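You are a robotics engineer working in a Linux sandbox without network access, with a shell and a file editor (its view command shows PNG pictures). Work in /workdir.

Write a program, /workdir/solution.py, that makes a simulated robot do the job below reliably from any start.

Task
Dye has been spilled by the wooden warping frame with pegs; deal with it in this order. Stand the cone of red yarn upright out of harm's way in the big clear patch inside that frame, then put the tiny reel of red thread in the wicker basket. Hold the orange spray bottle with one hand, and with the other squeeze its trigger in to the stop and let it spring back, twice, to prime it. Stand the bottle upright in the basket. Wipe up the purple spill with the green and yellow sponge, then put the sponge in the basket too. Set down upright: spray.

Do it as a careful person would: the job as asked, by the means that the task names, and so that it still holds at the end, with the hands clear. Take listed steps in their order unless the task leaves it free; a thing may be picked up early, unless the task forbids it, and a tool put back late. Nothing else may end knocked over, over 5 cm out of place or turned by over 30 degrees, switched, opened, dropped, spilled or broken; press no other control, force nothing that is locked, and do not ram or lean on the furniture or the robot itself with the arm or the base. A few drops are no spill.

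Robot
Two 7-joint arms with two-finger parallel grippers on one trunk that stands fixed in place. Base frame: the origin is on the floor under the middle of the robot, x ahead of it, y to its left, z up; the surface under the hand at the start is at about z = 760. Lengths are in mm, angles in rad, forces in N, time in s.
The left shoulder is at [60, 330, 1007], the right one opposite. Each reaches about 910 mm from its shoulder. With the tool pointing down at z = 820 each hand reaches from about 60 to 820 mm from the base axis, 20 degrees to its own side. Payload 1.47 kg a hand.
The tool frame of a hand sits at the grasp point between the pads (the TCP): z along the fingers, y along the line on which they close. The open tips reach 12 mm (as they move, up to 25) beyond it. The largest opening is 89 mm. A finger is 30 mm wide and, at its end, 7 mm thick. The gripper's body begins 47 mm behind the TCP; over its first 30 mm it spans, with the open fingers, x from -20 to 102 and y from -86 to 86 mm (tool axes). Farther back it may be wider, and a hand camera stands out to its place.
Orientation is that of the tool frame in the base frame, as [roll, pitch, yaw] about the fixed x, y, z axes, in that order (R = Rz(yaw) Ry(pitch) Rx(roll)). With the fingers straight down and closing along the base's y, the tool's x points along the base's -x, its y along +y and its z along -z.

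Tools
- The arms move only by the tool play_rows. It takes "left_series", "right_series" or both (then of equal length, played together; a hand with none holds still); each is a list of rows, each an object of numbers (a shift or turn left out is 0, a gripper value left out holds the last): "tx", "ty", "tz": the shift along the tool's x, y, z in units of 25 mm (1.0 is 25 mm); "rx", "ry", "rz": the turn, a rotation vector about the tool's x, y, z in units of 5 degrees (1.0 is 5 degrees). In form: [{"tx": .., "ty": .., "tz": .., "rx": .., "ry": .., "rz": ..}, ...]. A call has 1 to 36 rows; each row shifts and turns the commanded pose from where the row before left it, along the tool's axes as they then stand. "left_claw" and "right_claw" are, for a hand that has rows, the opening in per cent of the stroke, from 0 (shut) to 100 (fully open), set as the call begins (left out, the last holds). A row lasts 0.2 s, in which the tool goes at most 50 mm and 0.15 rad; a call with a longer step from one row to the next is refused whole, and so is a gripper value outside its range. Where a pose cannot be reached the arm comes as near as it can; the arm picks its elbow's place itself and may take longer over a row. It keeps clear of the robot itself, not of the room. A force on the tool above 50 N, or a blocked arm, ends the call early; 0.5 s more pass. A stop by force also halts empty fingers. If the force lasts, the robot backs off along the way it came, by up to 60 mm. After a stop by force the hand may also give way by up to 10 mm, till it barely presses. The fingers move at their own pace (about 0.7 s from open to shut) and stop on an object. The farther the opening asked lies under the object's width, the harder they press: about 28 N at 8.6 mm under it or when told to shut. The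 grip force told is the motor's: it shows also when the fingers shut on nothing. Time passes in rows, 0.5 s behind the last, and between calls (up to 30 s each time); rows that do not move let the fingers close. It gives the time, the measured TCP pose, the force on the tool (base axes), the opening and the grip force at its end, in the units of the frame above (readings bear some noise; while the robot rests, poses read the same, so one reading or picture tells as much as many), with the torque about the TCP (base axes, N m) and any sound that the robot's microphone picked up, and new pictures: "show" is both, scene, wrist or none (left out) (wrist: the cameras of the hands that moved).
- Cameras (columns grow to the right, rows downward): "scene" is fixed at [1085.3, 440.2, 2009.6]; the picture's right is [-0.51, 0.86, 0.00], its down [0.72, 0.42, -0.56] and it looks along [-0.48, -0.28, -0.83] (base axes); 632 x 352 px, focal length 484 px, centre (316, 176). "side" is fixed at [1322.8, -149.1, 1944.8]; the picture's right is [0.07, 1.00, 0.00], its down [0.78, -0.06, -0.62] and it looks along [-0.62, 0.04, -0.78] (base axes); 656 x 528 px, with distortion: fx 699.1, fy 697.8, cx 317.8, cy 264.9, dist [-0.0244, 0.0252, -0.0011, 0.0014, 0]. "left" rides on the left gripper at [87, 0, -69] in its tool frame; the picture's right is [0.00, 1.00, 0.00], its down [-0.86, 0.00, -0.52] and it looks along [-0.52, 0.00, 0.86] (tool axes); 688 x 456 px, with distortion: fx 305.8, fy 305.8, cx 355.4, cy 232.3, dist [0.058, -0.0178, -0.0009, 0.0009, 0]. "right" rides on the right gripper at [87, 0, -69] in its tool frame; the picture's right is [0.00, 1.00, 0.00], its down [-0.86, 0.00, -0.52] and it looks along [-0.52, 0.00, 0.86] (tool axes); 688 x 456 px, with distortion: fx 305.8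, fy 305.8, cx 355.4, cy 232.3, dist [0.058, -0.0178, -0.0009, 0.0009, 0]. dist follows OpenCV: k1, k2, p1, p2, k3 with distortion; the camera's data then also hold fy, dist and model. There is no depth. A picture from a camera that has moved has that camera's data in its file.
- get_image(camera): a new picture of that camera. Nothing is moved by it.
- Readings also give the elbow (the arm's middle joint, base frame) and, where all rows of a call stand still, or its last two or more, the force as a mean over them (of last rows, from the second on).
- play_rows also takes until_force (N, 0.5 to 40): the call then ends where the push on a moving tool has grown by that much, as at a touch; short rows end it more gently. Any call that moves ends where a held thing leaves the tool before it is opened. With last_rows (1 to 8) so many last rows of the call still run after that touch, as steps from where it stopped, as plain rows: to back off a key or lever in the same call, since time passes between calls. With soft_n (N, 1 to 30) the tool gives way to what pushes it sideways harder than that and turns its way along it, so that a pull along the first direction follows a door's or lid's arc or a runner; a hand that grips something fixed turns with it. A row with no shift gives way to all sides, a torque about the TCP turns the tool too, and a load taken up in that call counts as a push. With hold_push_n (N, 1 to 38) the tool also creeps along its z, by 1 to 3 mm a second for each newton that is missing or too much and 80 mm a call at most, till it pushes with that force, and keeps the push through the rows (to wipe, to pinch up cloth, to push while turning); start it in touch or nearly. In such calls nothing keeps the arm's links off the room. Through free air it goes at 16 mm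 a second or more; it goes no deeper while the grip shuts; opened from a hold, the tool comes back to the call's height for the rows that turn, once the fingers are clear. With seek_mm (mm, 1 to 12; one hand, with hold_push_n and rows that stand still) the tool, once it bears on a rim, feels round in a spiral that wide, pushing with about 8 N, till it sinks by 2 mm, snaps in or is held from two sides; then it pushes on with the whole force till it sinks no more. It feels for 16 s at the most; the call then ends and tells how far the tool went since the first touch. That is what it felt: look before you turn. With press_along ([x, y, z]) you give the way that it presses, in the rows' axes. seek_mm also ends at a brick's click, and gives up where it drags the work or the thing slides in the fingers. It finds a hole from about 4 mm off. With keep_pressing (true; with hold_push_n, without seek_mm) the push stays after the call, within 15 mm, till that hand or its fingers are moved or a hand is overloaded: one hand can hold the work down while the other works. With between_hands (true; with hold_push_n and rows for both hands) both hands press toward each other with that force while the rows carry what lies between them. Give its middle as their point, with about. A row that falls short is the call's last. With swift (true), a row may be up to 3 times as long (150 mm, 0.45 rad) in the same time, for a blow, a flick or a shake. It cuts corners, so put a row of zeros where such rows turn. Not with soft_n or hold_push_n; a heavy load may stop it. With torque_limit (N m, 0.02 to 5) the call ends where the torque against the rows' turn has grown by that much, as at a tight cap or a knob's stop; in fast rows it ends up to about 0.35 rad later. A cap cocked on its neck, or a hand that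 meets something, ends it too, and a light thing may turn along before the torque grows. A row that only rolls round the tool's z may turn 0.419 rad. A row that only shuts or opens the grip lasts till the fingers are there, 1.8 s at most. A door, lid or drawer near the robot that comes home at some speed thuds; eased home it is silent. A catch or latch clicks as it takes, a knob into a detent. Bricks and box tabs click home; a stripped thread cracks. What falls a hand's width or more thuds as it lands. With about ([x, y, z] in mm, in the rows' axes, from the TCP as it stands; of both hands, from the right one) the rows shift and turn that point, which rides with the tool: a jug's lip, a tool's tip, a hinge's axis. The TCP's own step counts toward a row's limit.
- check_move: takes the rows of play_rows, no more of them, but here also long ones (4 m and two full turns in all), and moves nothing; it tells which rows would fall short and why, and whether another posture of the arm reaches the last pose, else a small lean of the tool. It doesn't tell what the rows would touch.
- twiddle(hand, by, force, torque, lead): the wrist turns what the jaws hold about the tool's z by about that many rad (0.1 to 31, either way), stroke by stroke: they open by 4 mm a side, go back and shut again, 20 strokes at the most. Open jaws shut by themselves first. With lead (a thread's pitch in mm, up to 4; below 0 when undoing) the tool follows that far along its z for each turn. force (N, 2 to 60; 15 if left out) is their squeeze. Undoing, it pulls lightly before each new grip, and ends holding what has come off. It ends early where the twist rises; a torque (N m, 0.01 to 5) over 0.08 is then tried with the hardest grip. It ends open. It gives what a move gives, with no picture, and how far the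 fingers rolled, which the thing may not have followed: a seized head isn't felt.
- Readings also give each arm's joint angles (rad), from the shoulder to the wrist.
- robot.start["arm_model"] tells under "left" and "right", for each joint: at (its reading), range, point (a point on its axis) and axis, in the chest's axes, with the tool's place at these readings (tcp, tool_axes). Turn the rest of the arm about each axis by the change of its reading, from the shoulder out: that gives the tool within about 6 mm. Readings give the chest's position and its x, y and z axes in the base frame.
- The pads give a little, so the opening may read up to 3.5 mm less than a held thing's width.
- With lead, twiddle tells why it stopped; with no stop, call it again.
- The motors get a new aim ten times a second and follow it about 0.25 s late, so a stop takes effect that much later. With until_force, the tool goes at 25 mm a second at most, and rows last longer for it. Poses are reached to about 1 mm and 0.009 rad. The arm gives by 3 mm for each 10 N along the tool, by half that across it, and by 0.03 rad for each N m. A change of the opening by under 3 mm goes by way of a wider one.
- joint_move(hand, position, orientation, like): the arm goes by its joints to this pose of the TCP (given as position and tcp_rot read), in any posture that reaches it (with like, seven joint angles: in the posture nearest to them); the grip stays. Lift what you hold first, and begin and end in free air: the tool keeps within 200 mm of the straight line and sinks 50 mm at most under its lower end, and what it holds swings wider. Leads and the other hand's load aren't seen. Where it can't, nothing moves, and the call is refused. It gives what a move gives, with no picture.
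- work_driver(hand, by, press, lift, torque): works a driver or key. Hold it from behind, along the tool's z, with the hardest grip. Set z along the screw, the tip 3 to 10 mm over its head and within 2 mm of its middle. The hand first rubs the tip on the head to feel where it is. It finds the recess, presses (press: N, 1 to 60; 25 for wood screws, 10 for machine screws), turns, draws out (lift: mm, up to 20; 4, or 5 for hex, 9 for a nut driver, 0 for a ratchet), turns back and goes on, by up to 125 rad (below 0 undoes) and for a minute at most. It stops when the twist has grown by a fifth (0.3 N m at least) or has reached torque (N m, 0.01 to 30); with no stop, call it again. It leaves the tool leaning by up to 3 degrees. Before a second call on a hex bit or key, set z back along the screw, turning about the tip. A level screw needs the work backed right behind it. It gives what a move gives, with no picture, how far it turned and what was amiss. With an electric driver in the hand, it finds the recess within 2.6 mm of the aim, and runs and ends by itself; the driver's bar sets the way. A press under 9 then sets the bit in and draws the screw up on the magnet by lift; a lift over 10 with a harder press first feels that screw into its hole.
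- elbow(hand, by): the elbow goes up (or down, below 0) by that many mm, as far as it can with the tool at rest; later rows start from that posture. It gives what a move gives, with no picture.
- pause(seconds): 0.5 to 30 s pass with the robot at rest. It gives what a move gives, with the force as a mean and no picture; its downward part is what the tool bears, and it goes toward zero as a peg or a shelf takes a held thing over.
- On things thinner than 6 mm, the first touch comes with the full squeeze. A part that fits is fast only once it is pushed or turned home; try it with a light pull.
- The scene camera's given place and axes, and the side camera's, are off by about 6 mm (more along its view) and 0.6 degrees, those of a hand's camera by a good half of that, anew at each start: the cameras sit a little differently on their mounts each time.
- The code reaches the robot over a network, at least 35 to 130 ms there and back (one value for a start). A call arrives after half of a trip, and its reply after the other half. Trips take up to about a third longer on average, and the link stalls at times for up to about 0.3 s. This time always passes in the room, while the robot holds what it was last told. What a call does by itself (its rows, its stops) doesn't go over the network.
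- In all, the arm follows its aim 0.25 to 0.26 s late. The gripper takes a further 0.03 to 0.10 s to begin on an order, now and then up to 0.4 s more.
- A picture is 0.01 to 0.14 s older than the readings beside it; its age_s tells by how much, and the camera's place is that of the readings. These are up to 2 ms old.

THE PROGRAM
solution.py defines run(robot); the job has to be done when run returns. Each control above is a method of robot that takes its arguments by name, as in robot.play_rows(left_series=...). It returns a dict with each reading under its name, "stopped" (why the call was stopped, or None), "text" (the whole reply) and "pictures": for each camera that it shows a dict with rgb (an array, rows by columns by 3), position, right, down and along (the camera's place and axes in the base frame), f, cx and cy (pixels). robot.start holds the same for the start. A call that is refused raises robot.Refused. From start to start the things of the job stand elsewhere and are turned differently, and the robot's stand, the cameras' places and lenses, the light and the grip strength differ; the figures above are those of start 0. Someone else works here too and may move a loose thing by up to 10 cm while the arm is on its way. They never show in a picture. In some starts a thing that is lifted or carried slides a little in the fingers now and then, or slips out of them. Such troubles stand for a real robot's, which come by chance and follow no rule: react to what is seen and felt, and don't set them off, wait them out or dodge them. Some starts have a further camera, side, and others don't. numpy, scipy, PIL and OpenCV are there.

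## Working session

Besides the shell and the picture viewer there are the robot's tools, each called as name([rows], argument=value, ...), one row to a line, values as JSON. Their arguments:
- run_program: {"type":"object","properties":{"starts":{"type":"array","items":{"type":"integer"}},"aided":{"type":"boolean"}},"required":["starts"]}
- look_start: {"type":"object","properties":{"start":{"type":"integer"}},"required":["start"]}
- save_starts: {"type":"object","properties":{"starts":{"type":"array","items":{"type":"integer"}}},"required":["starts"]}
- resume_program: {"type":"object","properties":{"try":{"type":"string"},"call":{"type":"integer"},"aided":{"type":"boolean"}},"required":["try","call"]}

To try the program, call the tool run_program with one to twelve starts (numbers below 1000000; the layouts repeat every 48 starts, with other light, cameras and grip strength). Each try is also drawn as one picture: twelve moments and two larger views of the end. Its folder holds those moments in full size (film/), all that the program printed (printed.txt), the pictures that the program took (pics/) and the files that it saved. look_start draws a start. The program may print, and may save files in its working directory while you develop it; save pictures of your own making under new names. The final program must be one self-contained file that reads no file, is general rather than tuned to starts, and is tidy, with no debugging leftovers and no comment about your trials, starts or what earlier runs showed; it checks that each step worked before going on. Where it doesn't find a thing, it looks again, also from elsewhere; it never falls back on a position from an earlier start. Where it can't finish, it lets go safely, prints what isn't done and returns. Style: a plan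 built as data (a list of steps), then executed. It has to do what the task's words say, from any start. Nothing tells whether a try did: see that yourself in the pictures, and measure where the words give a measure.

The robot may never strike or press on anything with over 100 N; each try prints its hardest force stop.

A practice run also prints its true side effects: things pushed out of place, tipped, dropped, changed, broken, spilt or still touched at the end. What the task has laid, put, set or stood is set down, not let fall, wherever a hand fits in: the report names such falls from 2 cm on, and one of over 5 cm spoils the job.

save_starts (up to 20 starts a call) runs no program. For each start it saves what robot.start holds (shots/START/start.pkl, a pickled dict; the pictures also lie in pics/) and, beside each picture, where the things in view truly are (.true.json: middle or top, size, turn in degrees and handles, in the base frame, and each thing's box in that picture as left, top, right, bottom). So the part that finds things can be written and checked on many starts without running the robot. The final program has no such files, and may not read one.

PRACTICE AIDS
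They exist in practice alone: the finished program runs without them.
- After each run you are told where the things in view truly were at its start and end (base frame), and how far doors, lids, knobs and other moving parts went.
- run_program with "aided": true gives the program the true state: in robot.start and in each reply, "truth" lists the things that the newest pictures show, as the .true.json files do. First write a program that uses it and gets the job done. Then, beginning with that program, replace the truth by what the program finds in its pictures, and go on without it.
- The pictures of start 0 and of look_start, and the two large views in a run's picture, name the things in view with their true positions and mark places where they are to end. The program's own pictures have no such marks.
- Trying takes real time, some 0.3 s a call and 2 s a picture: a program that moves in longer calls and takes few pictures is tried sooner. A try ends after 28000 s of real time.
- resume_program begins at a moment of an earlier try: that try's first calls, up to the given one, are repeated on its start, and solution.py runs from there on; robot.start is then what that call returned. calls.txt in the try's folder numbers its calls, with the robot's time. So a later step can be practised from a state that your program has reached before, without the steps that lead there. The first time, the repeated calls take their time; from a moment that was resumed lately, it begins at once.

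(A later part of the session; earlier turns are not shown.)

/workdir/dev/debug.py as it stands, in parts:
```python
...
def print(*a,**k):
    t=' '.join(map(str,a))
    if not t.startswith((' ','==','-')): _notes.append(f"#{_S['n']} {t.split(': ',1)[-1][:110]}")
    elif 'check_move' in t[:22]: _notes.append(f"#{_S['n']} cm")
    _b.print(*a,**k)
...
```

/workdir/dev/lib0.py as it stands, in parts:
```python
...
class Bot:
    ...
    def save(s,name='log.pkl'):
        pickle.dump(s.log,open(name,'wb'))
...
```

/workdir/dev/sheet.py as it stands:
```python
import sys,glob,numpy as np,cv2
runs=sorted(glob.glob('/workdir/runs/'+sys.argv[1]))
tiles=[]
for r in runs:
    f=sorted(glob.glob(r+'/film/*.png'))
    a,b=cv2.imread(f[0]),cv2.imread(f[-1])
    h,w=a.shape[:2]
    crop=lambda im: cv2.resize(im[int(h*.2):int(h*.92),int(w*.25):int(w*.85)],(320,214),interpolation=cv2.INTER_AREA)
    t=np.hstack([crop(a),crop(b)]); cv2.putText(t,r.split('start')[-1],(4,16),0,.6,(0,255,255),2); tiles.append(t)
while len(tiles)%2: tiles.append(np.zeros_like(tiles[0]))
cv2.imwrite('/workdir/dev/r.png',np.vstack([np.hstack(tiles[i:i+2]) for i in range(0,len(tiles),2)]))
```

run_program(starts=[576,577,578,579,580,581,582,583,584,585,586,587])

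```text
start 576: the program ran to its end; ended at 431 s after 221 calls; force stops 0; side effects: none; picture: runs/041_start576/film.png
truly, at the start (base frame, mm): small yarn cone middle [491.0, 50.0, 847.0], turned -134.0 degrees; space inside the warping board top [750.0, 70.0, 760.0], turned -90.0 degrees; thread spool middle [454.0, -265.0, 781.0], turned 68.0 degrees; wicker basket middle [361.0, 256.0, 805.0], turned -43.0 degrees; stain remover spray middle [323.0, -446.0, 872.0], turned 180.0 degrees; stain remover spray trigger middle [354.0, -446.0, 940.0], turned to -0.0 degrees (shut 0.0, open 20.0); basket top [361.0, 256.0, 768.0], turned -43.0 degrees; sponge middle [329.0, 7.0, 776.0]
truly, at the end (base frame, mm): small yarn cone middle [734.0, 53.0, 847.0], turned -131.0 degrees; space inside the warping board top [750.0, 70.0, 760.0], turned -90.0 degrees; thread spool middle [362.0, 201.0, 789.0], turned 34.0 degrees; wicker basket middle [360.0, 255.0, 805.0], turned -42.0 degrees; stain remover spray middle [309.0, 243.0, 880.0], turned 92.0 degrees; stain remover spray trigger middle [310.0, 213.0, 948.0], turned to -0.0 degrees (shut 0.0, open 20.0); basket top [360.0, 255.0, 768.0], turned -42.0 degrees; sponge middle [388.0, 258.0, 784.0]
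truly, parts that move: stain remover spray trigger turns from 0 (shut) to 20 (open) degrees: -0 at the start, -0 to 20 on the way, -0 at the end; yarn scale tare button slides from 0 (shut) to 2 (open) mm: -0 at the start, -0 to -0 on the way, -0 at the end
The job is done.

start 577: the program ran to its end; ended at 528 s after 284 calls; force stops 0; side effects: none; picture: runs/041_start577/film.png
truly, at the start (base frame, mm): small yarn cone middle [412.0, -28.0, 847.0], turned 103.0 degrees; space inside the warping board top [800.0, 120.0, 760.0], turned -90.0 degrees; thread spool middle [506.0, -148.0, 781.0], turned -147.0 degrees; wicker basket middle [436.0, 306.0, 805.0], turned 69.0 degrees; stain remover spray middle [397.0, -426.0, 872.0], turned -28.0 degrees; stain remover spray trigger middle [370.0, -412.0, 940.0], turned to -0.0 degrees (shut 0.0, open 20.0); basket top [436.0, 306.0, 768.0], turned 69.0 degrees; sponge middle [444.0, 130.0, 776.0]
truly, at the end (base frame, mm): small yarn cone middle [791.0, 95.0, 847.0], turned 132.0 degrees; space inside the warping board top [800.0, 120.0, 760.0], turned -90.0 degrees; thread spool middle [458.0, 255.0, 789.0], turned -166.0 degrees; wicker basket middle [436.0, 305.0, 805.0], turned 70.0 degrees; stain remover spray middle [389.0, 289.0, 880.0], turned -65.0 degrees; stain remover spray trigger middle [376.0, 317.0, 948.0], turned to -0.0 degrees (shut 0.0, open 20.0); basket top [436.0, 305.0, 768.0], turned 70.0 degrees; sponge middle [462.0, 318.0, 784.0]
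truly, parts that move: stain remover spray trigger turns from 0 (shut) to 20 (open) degrees: -0 at the start, -0 to 20 on the way, -0 at the end
stand the cone of red yarn in the frame's clear patch: the cone of red yarn touched something on its way
wipe up the spill: the left hand touched something
wipe up the spill: the left hand touched something
The job is done.

start 578: the program ran to its end; ended at 423 s after 211 calls; force stops 0; side effects: none; picture: runs/041_start578/film.png
truly, at the start (base frame, mm): small yarn cone middle [481.0, 14.0, 847.0], turned 162.0 degrees; space inside the warping board top [800.0, 70.0, 760.0], turned -90.0 degrees; thread spool middle [561.0, -248.0, 781.0], turned -158.0 degrees; wicker basket middle [410.0, 232.0, 805.0], turned -100.0 degrees; stain remover spray middle [494.0, -426.0, 872.0], turned -10.0 degrees; stain remover spray trigger middle [463.0, -420.0, 940.0], turned to -0.0 degrees (shut 0.0, open 20.0); basket top [410.0, 232.0, 768.0], turned -100.0 degrees; sponge middle [381.0, -44.0, 776.0]; taut yarn hank middle [676.0, -50.0, 813.0], turned -90.0 degrees
truly, at the end (base frame, mm): small yarn cone middle [787.0, 46.0, 847.0], turned -168.0 degrees; space inside the warping board top [800.0, 70.0, 760.0], turned -90.0 degrees; thread spool middle [451.0, 262.0, 789.0], turned -137.0 degrees; wicker basket middle [410.0, 232.0, 805.0], turned -100.0 degrees; stain remover spray middle [375.0, 269.0, 880.0], turned 34.0 degrees; stain remover spray trigger middle [349.0, 252.0, 948.0], turned to -0.0 degrees (shut 0.0, open 20.0); basket top [410.0, 232.0, 768.0], turned -100.0 degrees; sponge middle [426.0, 209.0, 784.0]
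truly, parts that move: stain remover spray trigger turns from 0 (shut) to 20 (open) degrees: -0 at the start, -0 to 20 on the way, -0 at the end
The job is done.

start 579: the program ran to its end; ended at 430 s after 226 calls; force stops 0; side effects: none; picture: runs/041_start579/film.png
truly, at the start (base frame, mm): small yarn cone middle [554.0, 41.0, 847.0], turned -59.0 degrees; space inside the warping board top [800.0, 70.0, 760.0], turned -90.0 degrees; thread spool middle [393.0, 93.0, 781.0], turned 64.0 degrees; wicker basket middle [383.0, 254.0, 805.0], turned -180.0 degrees; stain remover spray middle [476.0, -368.0, 872.0], turned 63.0 degrees; stain remover spray trigger middle [462.0, -395.0, 940.0], turned to -0.0 degrees (shut 0.0, open 20.0); basket top [383.0, 254.0, 768.0], turned -180.0 degrees; sponge middle [411.0, -175.0, 776.0]; taut yarn hank middle [676.0, -50.0, 813.0], turned -90.0 degrees
truly, at the end (base frame, mm): small yarn cone middle [793.0, 49.0, 848.0], turned -42.0 degrees; space inside the warping board top [800.0, 70.0, 760.0], turned -90.0 degrees; thread spool middle [342.0, 211.0, 789.0], turned 168.0 degrees; wicker basket middle [383.0, 254.0, 805.0], turned -180.0 degrees; stain remover spray middle [341.0, 285.0, 880.0], turned 46.0 degrees; stain remover spray trigger middle [320.0, 263.0, 948.0], turned to -0.0 degrees (shut 0.0, open 20.0); basket top [383.0, 254.0, 768.0], turned -180.0 degrees; sponge middle [403.0, 235.0, 784.0]
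truly, parts that move: stain remover spray trigger turns from 0 (shut) to 20 (open) degrees: -0 at the start, -0 to 20 on the way, -0 at the end
put the reel of red thread in the basket: the reel of red thread slid in the fingers
prime the spray bottle: the spray bottle slipped out of the fingers
stand the spray bottle in the basket: the spray bottle slipped out of the fingers
The job is done.

start 580: the program ran to its end; ended at 443 s after 214 calls; force stops 0; side effects: none; picture: runs/041_start580/film.png
truly, at the start (base frame, mm): small yarn cone middle [439.0, 61.0, 847.0], turned -135.0 degrees; space inside the warping board top [750.0, 120.0, 760.0], turned -90.0 degrees; thread spool middle [291.0, -218.0, 781.0], turned -164.0 degrees; wicker basket middle [391.0, 274.0, 805.0], turned -143.0 degrees; stain remover spray middle [455.0, -392.0, 872.0], turned 30.0 degrees; stain remover spray trigger middle [428.0, -408.0, 940.0], turned to -0.0 degrees (shut 0.0, open 20.0); basket top [391.0, 274.0, 768.0], turned -143.0 degrees; sponge middle [303.0, -66.0, 776.0]; taut yarn hank middle [626.0, 0.0, 813.0], turned -90.0 degrees
truly, at the end (base frame, mm): small yarn cone middle [742.0, 106.0, 848.0], turned -77.0 degrees; space inside the warping board top [750.0, 120.0, 760.0], turned -90.0 degrees; thread spool middle [383.0, 215.0, 789.0], turned 173.0 degrees; wicker basket middle [391.0, 274.0, 805.0], turned -143.0 degrees; stain remover spray middle [342.0, 289.0, 880.0], turned -98.0 degrees; stain remover spray trigger middle [346.0, 320.0, 948.0], turned to -0.0 degrees (shut 0.0, open 20.0); basket top [391.0, 274.0, 768.0], turned -143.0 degrees; sponge middle [418.0, 269.0, 784.0]
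truly, parts that move: stain remover spray trigger turns from 0 (shut) to 20 (open) degrees: -0 at the start, -0 to 20 on the way, -0 at the end
prime the spray bottle: the right hand touched something
The job is done.

start 581: the program ran to its end; ended at 384 s after 187 calls; force stops 0; side effects: none; picture: runs/041_start581/film.png
truly, at the start (base frame, mm): small yarn cone middle [464.0, 99.0, 847.0], turned 164.0 degrees; space inside the warping board top [700.0, 120.0, 760.0], turned -90.0 degrees; thread spool middle [446.0, -178.0, 781.0], turned -61.0 degrees; wicker basket middle [350.0, 308.0, 805.0], turned 165.0 degrees; stain remover spray middle [259.0, -203.0, 782.0], turned -38.0 degrees; stain remover spray trigger middle [194.0, -238.0, 775.0], turned to -0.0 degrees (shut 0.0, open 20.0); basket top [350.0, 308.0, 768.0], turned 165.0 degrees; sponge middle [288.0, 58.0, 776.0]; taut yarn hank middle [576.0, 0.0, 813.0], turned -90.0 degrees; yarn snippet middle [688.0, 105.0, 761.0]; yarn end middle [706.0, 107.0, 770.0]; yarn end middle [712.0, 132.0, 769.0]
truly, at the end (base frame, mm): small yarn cone middle [680.0, 104.0, 847.0], turned -167.0 degrees; space inside the warping board top [700.0, 120.0, 760.0], turned -90.0 degrees; thread spool middle [378.0, 257.0, 789.0], turned -62.0 degrees; wicker basket middle [350.0, 308.0, 805.0], turned 165.0 degrees; stain remover spray middle [309.0, 276.0, 880.0], turned 120.0 degrees; stain remover spray trigger middle [324.0, 249.0, 948.0], turned to -0.0 degrees (shut 0.0, open 20.0); basket top [350.0, 308.0, 768.0], turned 165.0 degrees; sponge middle [374.0, 320.0, 784.0]; yarn scale tare button middle [544.0, 755.0, 781.0], slid to -0.0 (shut 0.0, open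 2.0)
truly, parts that move: stain remover spray trigger turns from 0 (shut) to 20 (open) degrees: -0 at the start, -0 to 20 on the way, -0 at the end; yarn scale tare button slides from 0 (shut) to 2 (open) mm: -0 at the start, -0 to -0 on the way, -0 at the end
The job is done.

start 582: the program ran to its end; ended at 361 s after 183 calls; force stops 0; side effects: none; picture: runs/041_start582/film.png
truly, at the start (base frame, mm): small yarn cone middle [475.0, -52.0, 847.0], turned 2.0 degrees; space inside the warping board top [750.0, 20.0, 760.0], turned -90.0 degrees; thread spool middle [280.0, -282.0, 781.0], turned -74.0 degrees; wicker basket middle [388.0, 165.0, 805.0], turned 175.0 degrees; stain remover spray middle [425.0, -367.0, 872.0], turned 81.0 degrees; stain remover spray trigger middle [420.0, -398.0, 940.0], turned to -0.0 degrees (shut 0.0, open 20.0); basket top [388.0, 165.0, 768.0], turned 175.0 degrees; sponge middle [328.0, -86.0, 776.0]; taut yarn hank middle [626.0, -100.0, 813.0], turned -90.0 degrees
truly, at the end (base frame, mm): small yarn cone middle [746.0, -5.0, 848.0], turned 2.0 degrees; space inside the warping board top [750.0, 20.0, 760.0], turned -90.0 degrees; thread spool middle [418.0, 129.0, 789.0], turned 27.0 degrees; wicker basket middle [388.0, 165.0, 805.0], turned 175.0 degrees; stain remover spray middle [353.0, 128.0, 880.0], turned 131.0 degrees; stain remover spray trigger middle [373.0, 104.0, 948.0], turned to -0.0 degrees (shut 0.0, open 20.0); basket top [388.0, 165.0, 768.0], turned 175.0 degrees; sponge middle [403.0, 183.0, 784.0]; yarn scale tare button middle [594.0, 655.0, 781.0], slid to -0.0 (shut 0.0, open 2.0)
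truly, parts that move: stain remover spray trigger turns from 0 (shut) to 20 (open) degrees: -0 at the start, -0 to 20 on the way, -0 at the end; yarn scale tare button slides from 0 (shut) to 2 (open) mm: -0 at the start, -0 to -0 on the way, -0 at the end
prime the spray bottle: the spray bottle slid in the fingers
The job is done.

start 583: the program ran to its end; ended at 362 s after 181 calls; force stops 0; side effects: none; picture: runs/041_start583/film.png
truly, at the start (base frame, mm): small yarn cone middle [535.0, 69.0, 847.0], turned -79.0 degrees; space inside the warping board top [800.0, 70.0, 760.0], turned -90.0 degrees; thread spool middle [377.0, 99.0, 781.0], turned -113.0 degrees; wicker basket middle [460.0, 230.0, 805.0], turned -90.0 degrees; stain remover spray middle [507.0, -261.0, 872.0], turned 158.0 degrees; stain remover spray trigger middle [535.0, -273.0, 940.0], turned to -0.0 degrees (shut 0.0, open 20.0); basket top [460.0, 230.0, 768.0], turned -90.0 degrees; sponge middle [368.0, -55.0, 776.0]; taut yarn hank middle [676.0, -50.0, 813.0], turned -90.0 degrees
truly, at the end (base frame, mm): small yarn cone middle [791.0, 44.0, 847.0], turned -64.0 degrees; space inside the warping board top [800.0, 70.0, 760.0], turned -90.0 degrees; thread spool middle [418.0, 191.0, 789.0], turned 21.0 degrees; wicker basket middle [460.0, 232.0, 805.0], turned -90.0 degrees; stain remover spray middle [431.0, 275.0, 880.0], turned -136.0 degrees; stain remover spray trigger middle [453.0, 297.0, 948.0], turned to -0.0 degrees (shut 0.0, open 20.0); basket top [460.0, 232.0, 768.0], turned -90.0 degrees; sponge middle [481.0, 212.0, 784.0]
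truly, parts that move: stain remover spray trigger turns from 0 (shut) to 20 (open) degrees: -0 at the start, -0 to 20 on the way, -0 at the end
The job is done.

start 584: the program ran to its end; ended at 530 s after 290 calls; force stops 0; side effects: none; picture: runs/041_start584/film.png
truly, at the start (base frame, mm): small yarn cone middle [550.0, 30.0, 847.0], turned -90.0 degrees; space inside the warping board top [800.0, 70.0, 760.0], turned -90.0 degrees; thread spool middle [336.0, -339.0, 781.0], turned 125.0 degrees; wicker basket middle [422.0, 212.0, 805.0], turned -66.0 degrees; stain remover spray middle [412.0, -218.0, 872.0], turned -145.0 degrees; stain remover spray trigger middle [437.0, -200.0, 940.0], turned to -0.0 degrees (shut 0.0, open 20.0); basket top [422.0, 212.0, 768.0], turned -66.0 degrees; sponge middle [400.0, -41.0, 776.0]
truly, at the end (base frame, mm): small yarn cone middle [797.0, 61.0, 847.0], turned -74.0 degrees; space inside the warping board top [800.0, 70.0, 760.0], turned -90.0 degrees; thread spool middle [462.0, 245.0, 782.0], turned 28.0 degrees; wicker basket middle [422.0, 212.0, 805.0], turned -66.0 degrees; stain remover spray middle [412.0, 163.0, 880.0], turned 160.0 degrees; stain remover spray trigger middle [441.0, 153.0, 948.0], turned to -0.0 degrees (shut 0.0, open 20.0); sponge middle [429.0, 239.0, 801.0]
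truly, parts that move: stain remover spray trigger turns from 0 (shut) to 20 (open) degrees: -0 at the start, -0 to 20 on the way, -0 at the end
stand the cone of red yarn in the frame's clear patch: the cone of red yarn touched something on its way
stand the cone of red yarn in the frame's clear patch: the cone of red yarn touched something on its way
put the reel of red thread in the basket: the reel of red thread slipped out of the fingers
The job is done.

start 585: the program ran to its end; ended at 386 s after 188 calls; force stops 0; side effects: none; picture: runs/041_start585/film.png
truly, at the start (base frame, mm): small yarn cone middle [514.0, 45.0, 847.0], turned 36.0 degrees; space inside the warping board top [800.0, 70.0, 760.0], turned -90.0 degrees; thread spool middle [392.0, -236.0, 781.0], turned -146.0 degrees; wicker basket middle [431.0, 238.0, 805.0], turned -104.0 degrees; stain remover spray middle [373.0, -355.0, 872.0], turned 15.0 degrees; stain remover spray trigger middle [343.0, -363.0, 940.0], turned to -0.0 degrees (shut 0.0, open 20.0); basket top [431.0, 238.0, 768.0], turned -104.0 degrees; sponge middle [400.0, -92.0, 776.0]; taut yarn hank middle [676.0, -50.0, 813.0], turned -90.0 degrees
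truly, at the end (base frame, mm): small yarn cone middle [794.0, 55.0, 847.0], turned 49.0 degrees; space inside the warping board top [800.0, 70.0, 760.0], turned -90.0 degrees; thread spool middle [462.0, 190.0, 789.0], turned -144.0 degrees; wicker basket middle [431.0, 238.0, 805.0], turned -104.0 degrees; stain remover spray middle [381.0, 219.0, 880.0], turned -58.0 degrees; stain remover spray trigger middle [365.0, 245.0, 948.0], turned to -0.0 degrees (shut 0.0, open 20.0); basket top [431.0, 238.0, 768.0], turned -104.0 degrees; sponge middle [451.0, 254.0, 784.0]
truly, parts that move: stain remover spray trigger turns from 0 (shut) to 20 (open) degrees: -0 at the start, -0 to 20 on the way, -0 at the end
The job is done.

start 586: the program ran to its end; ended at 406 s after 192 calls; force stops 0; side effects: none; picture: runs/041_start586/film.png
truly, at the start (base frame, mm): small yarn cone middle [442.0, 43.0, 847.0], turned -108.0 degrees; space inside the warping board top [750.0, 70.0, 760.0], turned -90.0 degrees; thread spool middle [404.0, -350.0, 781.0], turned -122.0 degrees; wicker basket middle [369.0, 233.0, 805.0], turned 105.0 degrees; stain remover spray middle [400.0, -483.0, 872.0], turned 66.0 degrees; stain remover spray trigger middle [387.0, -511.0, 940.0], turned to -0.0 degrees (shut 0.0, open 20.0); basket top [369.0, 233.0, 768.0], turned 105.0 degrees; sponge middle [299.0, -133.0, 776.0]; taut yarn hank middle [626.0, -50.0, 813.0], turned -90.0 degrees
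truly, at the end (base frame, mm): small yarn cone middle [733.0, 50.0, 847.0], turned -78.0 degrees; space inside the warping board top [750.0, 70.0, 760.0], turned -90.0 degrees; thread spool middle [387.0, 274.0, 789.0], turned 4.0 degrees; wicker basket middle [369.0, 233.0, 805.0], turned 105.0 degrees; stain remover spray middle [322.0, 252.0, 880.0], turned 60.0 degrees; stain remover spray trigger middle [307.0, 225.0, 948.0], turned to -0.0 degrees (shut 0.0, open 20.0); basket top [369.0, 233.0, 768.0], turned 105.0 degrees; sponge middle [401.0, 223.0, 803.0]; yarn scale tare button middle [594.0, 705.0, 781.0], slid to -0.0 (shut 0.0, open 2.0)
truly, parts that move: stain remover spray trigger turns from 0 (shut) to 20 (open) degrees: -0 at the start, -0 to 20 on the way, -0 at the end; yarn scale tare button slides from 0 (shut) to 2 (open) mm: -0 at the start, -0 to -0 on the way, -0 at the end
The job is done.

start 587: the program ran to its end; ended at 372 s after 183 calls; force stops 0; side effects: none; picture: runs/041_start587/film.png
truly, at the start (base frame, mm): small yarn cone middle [500.0, 30.0, 847.0], turned -90.0 degrees; space inside the warping board top [750.0, 70.0, 760.0], turned -90.0 degrees; thread spool middle [369.0, -167.0, 781.0], turned -122.0 degrees; wicker basket middle [391.0, 244.0, 805.0], turned -33.0 degrees; stain remover spray middle [358.0, -336.0, 872.0], turned 145.0 degrees; stain remover spray trigger middle [383.0, -354.0, 940.0], turned to -0.0 degrees (shut 0.0, open 20.0); basket top [391.0, 244.0, 768.0], turned -33.0 degrees; sponge middle [363.0, -33.0, 776.0]; taut yarn hank middle [626.0, -50.0, 813.0], turned -90.0 degrees
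truly, at the end (base frame, mm): small yarn cone middle [742.0, 56.0, 848.0], turned -76.0 degrees; space inside the warping board top [750.0, 70.0, 760.0], turned -90.0 degrees; thread spool middle [401.0, 187.0, 789.0], turned -141.0 degrees; wicker basket middle [389.0, 245.0, 805.0], turned -34.0 degrees; stain remover spray middle [340.0, 230.0, 880.0], turned 101.0 degrees; stain remover spray trigger middle [346.0, 200.0, 948.0], turned to -0.0 degrees (shut 0.0, open 20.0); basket top [389.0, 245.0, 768.0], turned -34.0 degrees; sponge middle [417.0, 252.0, 784.0]
truly, parts that move: stain remover spray trigger turns from 0 (shut) to 20 (open) degrees: -0 at the start, -0 to 20 on the way, -0 at the end
The job is done.
```

```bash
cd /workdir/dev; python3 sheet.py '041_*'; sed -n 1,3p ../runs/041_start577/calls.txt; grep -v "play_rows$\|get_image$\|check_move$" ../runs/041_start577/calls.txt | cut -c1-140 | head -20; ls ../runs/041_start577/film; ls ../runs/041_start577/pics/*.png | sed 's/.*\///;s/.png//' | tr '\n' ' '
```

```text
1 10.7 s play_rows
2 11.4 s play_rows
3 19.2 s play_rows
132 241.6 s pause
135 245.7 s pause
276 519.1 s elbow
284 528.3 s elbow
00_0s.png
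01_26s.png
02_46s.png
03_73s.png
04_119s.png
05_155s.png
06_198s.png
07_249s.png
08_317s.png
09_372s.png
10_451s.png
11_528s.png
000_left 000_right 000_scene 000_side 007_scene 008_left 009_right 013_left 014_scene 016_scene 017_left 018_right 023_left 026_left 029_left 041_left 043_scene 044_left 045_right 050_left 053_left 056_left 062_left 069_left 071_scene 072_left 073_right 078_left 083_left 085_left 091_left 099_left 102_scene 103_left 104_right 108_right 111_right 114_right 121_right 127_right 133_left 136_left 138_left 146_right 160_right 166_left 173_left 178_right 179_left 181_scene 182_left 183_right 187_left 192_left 198_left 200_scene 201_left 202_right 205_right 206_left 208_scene 209_left 210_right 214_left 218_left 225_left 227_scene 228_left 229_right 232_right 233_left 235_scene 236_left 237_right 241_right 245_right 248_right 263_right 264_left 267_right 274_right 276_right 281_left 286_left 288_left 294_left 303_left 305_left 308_scene 309_left 310_right 313_left 
```

View /workdir/dev/r.png

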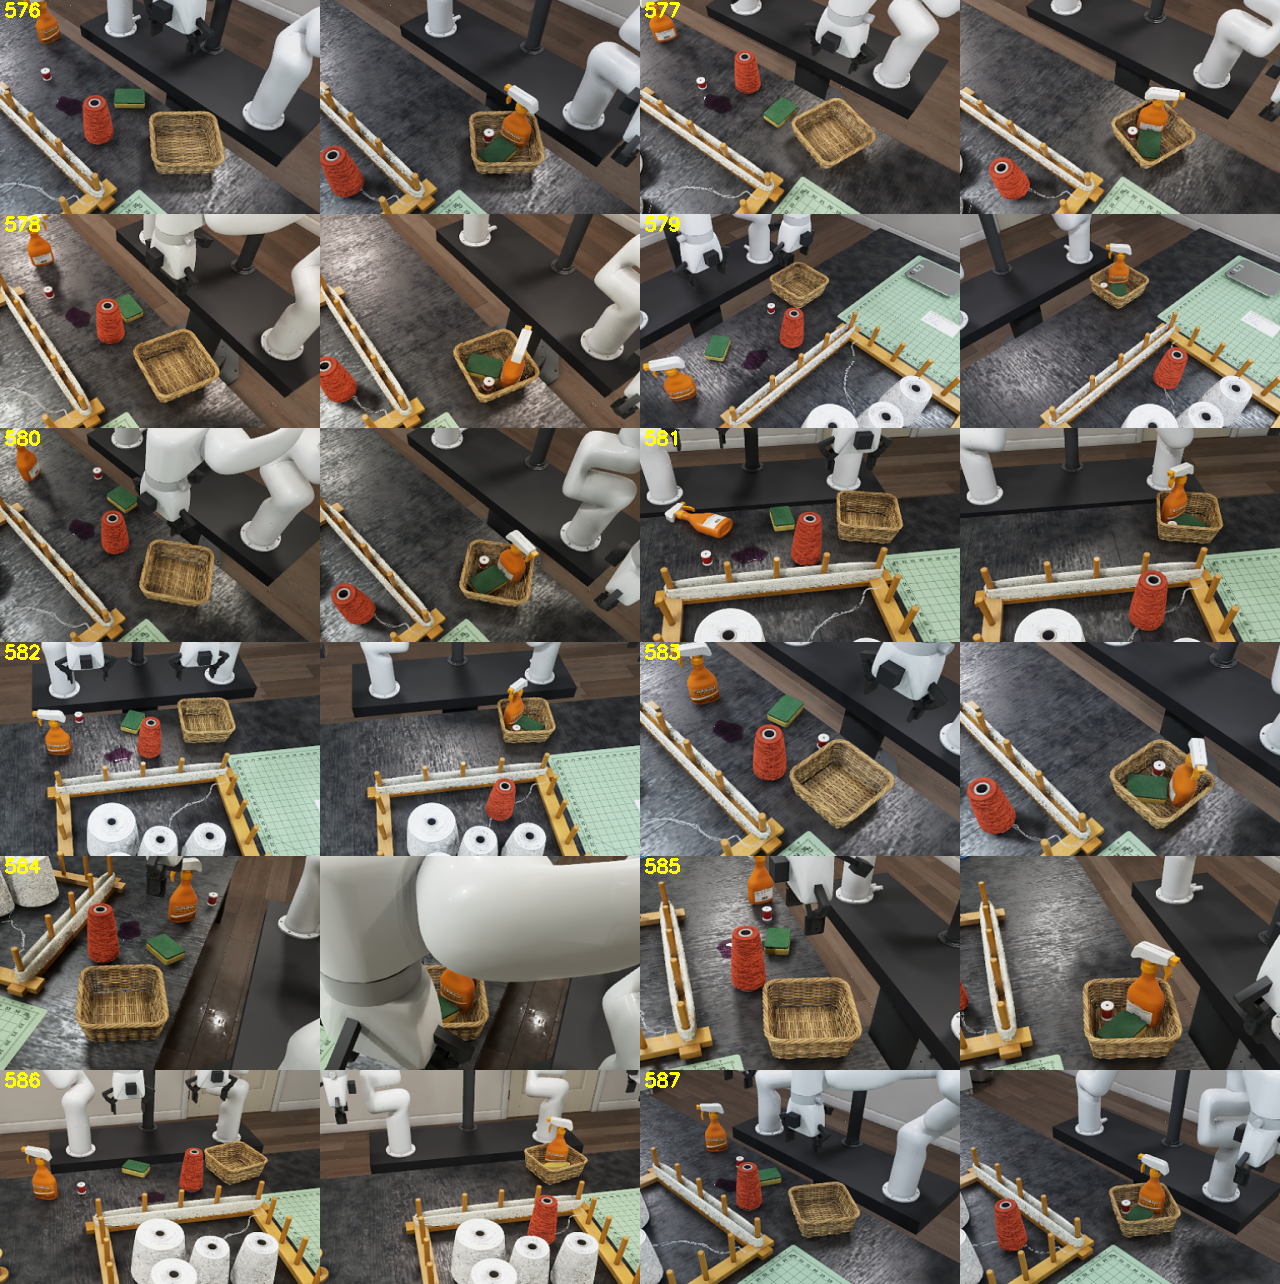

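View /workdir/runs/041_start577/film.png

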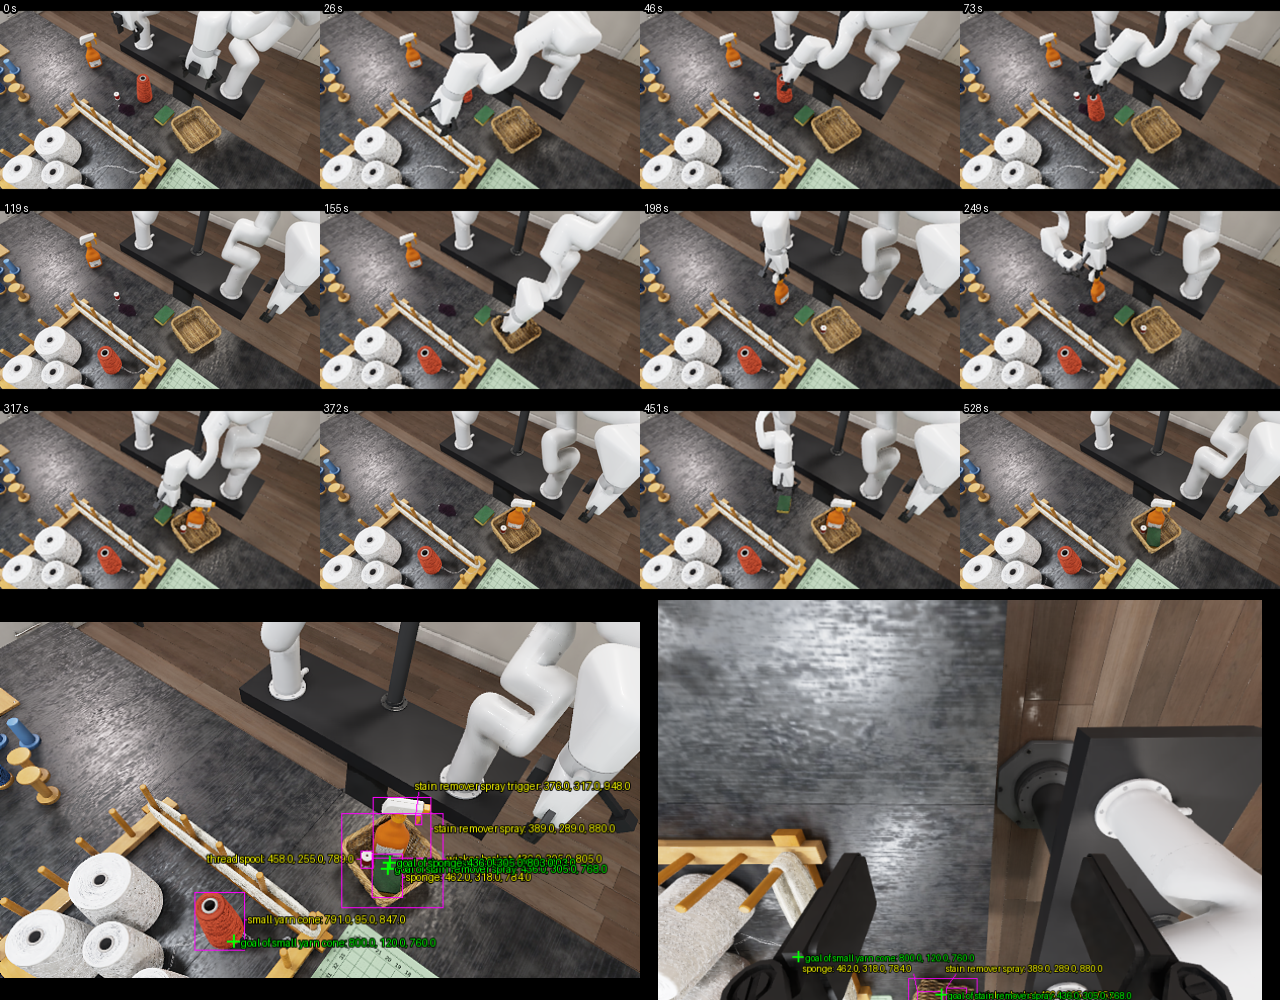

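```bash
cd /workdir; cmp solution.py dev/final_041.py && echo same; ls runs/041_start584 runs/041_start584/film; ls runs/041_start584/pics | grep png | tail -20; cat runs/041_start584/printed.txt; free -m
```

```text
same
runs/041_start584:
calls.txt
film
film.png
pics
printed.txt
solution.py

runs/041_start584/film:
00_0s.png
01_28s.png
02_52s.png
03_69s.png
04_102s.png
05_146s.png
06_204s.png
07_223s.png
08_334s.png
09_403s.png
10_510s.png
11_530s.png
265_right.png
266_left.png
269_right.png
276_right.png
278_right.png
284_left.png
288_left.png
290_left.png
297_left.png
300_left.png
308_left.png
310_left.png
312_scene.png
313_left.png
314_right.png
317_left.png
319_scene.png
320_left.png
321_right.png
324_left.png
stand the cone of red yarn in the frame's clear patch: the cone of red yarn touched something on its way
stand the cone of red yarn in the frame's clear patch: the cone of red yarn touched something on its way
put the reel of red thread in the basket: the reel of red thread slipped out of the fingers
The job is done.
               total        used        free      shared  buff/cache   available
Mem:            3984         367        3420          13         444        3616
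Swap:              0           0           0
```

```bash
cd /workdir; ls runs/041_start584/pics | grep png | tr '\n' ' '; python3 - <<'E'
from PIL import Image
import glob
fs=sorted(glob.glob('runs/041_start584/pics/*.png'))
sc=[f for f in fs if 'scene' in f]
sel=[sc[0],sc[-2],sc[-1]]+[f for f in fs if any(k in f for k in('308_left','310_left','313_left','314_right','321_right','324_left'))]
W,H=640,400
im=Image.new('RGB',(W*3,H*3))
for i,f in enumerate(sel):
    a=Image.open(f).convert('RGB'); a.thumbnail((W,H)); im.paste(a,((i%3)*W,(i//3)*H))
im.save('dev/r.png'); print(sel)
E
```

```text
000_left.png 000_right.png 000_scene.png 000_side.png 007_scene.png 008_left.png 009_right.png 013_left.png 014_scene.png 016_scene.png 017_left.png 018_right.png 019_scene.png 020_left.png 021_right.png 025_left.png 029_left.png 033_left.png 036_left.png 048_left.png 050_scene.png 051_left.png 052_right.png 053_scene.png 054_left.png 055_right.png 059_left.png 063_left.png 067_left.png 070_left.png 082_left.png 084_scene.png 085_left.png 086_right.png 087_scene.png 088_left.png 089_right.png 093_left.png 097_left.png 101_left.png 103_left.png 109_left.png 116_left.png 118_scene.png 119_left.png 120_right.png 125_right.png 130_right.png 132_right.png 144_left.png 146_scene.png 147_left.png 148_right.png 149_scene.png 150_left.png 151_right.png 154_left.png 157_scene.png 158_left.png 159_right.png 162_right.png 166_right.png 170_right.png 172_right.png 179_right.png 185_right.png 191_left.png 194_left.png 196_left.png 203_right.png 216_right.png 222_left.png 229_left.png 234_right.png 235_left.png 237_scene.png 238_left.png 239_right.png 243_right.png 248_right.png 250_right.png 265_right.png 266_left.png 269_right.png 276_right.png 278_right.png 284_left.png 288_left.png 290_left.png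 297_left.png 300_left.png 308_left.png 310_left.png 312_scene.png 313_left.png 314_right.png 317_left.png 319_scene.png 320_left.png 321_right.png 324_left.png ['runs/041_start584/pics/000_scene.png', 'runs/041_start584/pics/312_scene.png', 'runs/041_start584/pics/319_scene.png', 'runs/041_start584/pics/308_left.png', 'runs/041_start584/pics/310_left.png', 'runs/041_start584/pics/313_left.png', 'runs/041_start584/pics/314_right.png', 'runs/041_start584/pics/321_right.png', 'runs/041_start584/pics/324_left.png']
```

View /workdir/dev/r.png

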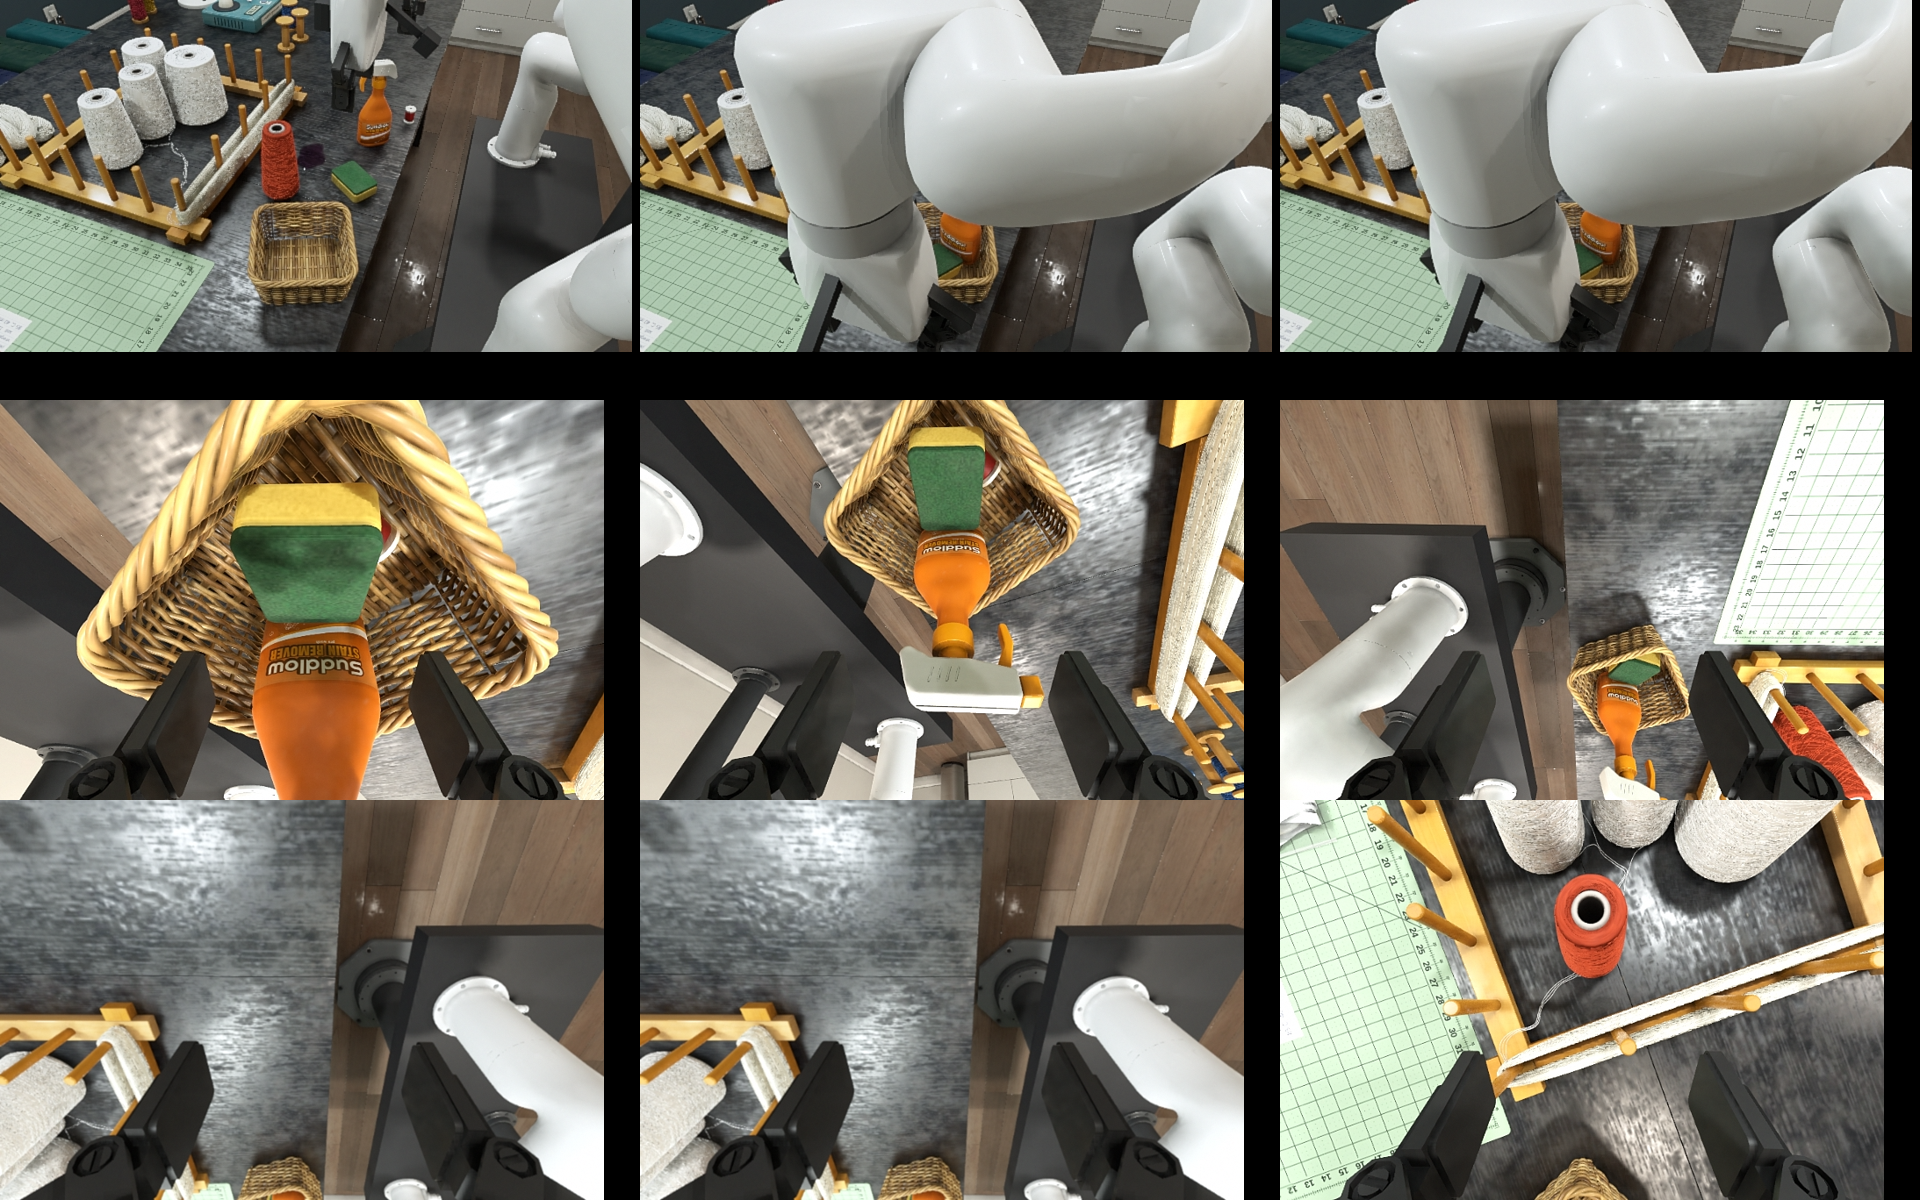

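```bash
cd /workdir; python3 - <<'E'
from PIL import Image
d='runs/041_start584/pics/'
sel=['243_right','248_right','265_right','266_left','269_right','276_right']
W,H=640,424
im=Image.new('RGB',(W*3,H*2))
for i,f in enumerate(sel):
    a=Image.open(d+f+'.png').convert('RGB'); a.thumbnail((W,H)); im.paste(a,((i%3)*W,(i//3)*H))
im.save('dev/r.png')
E
```

```text
(no output)
```

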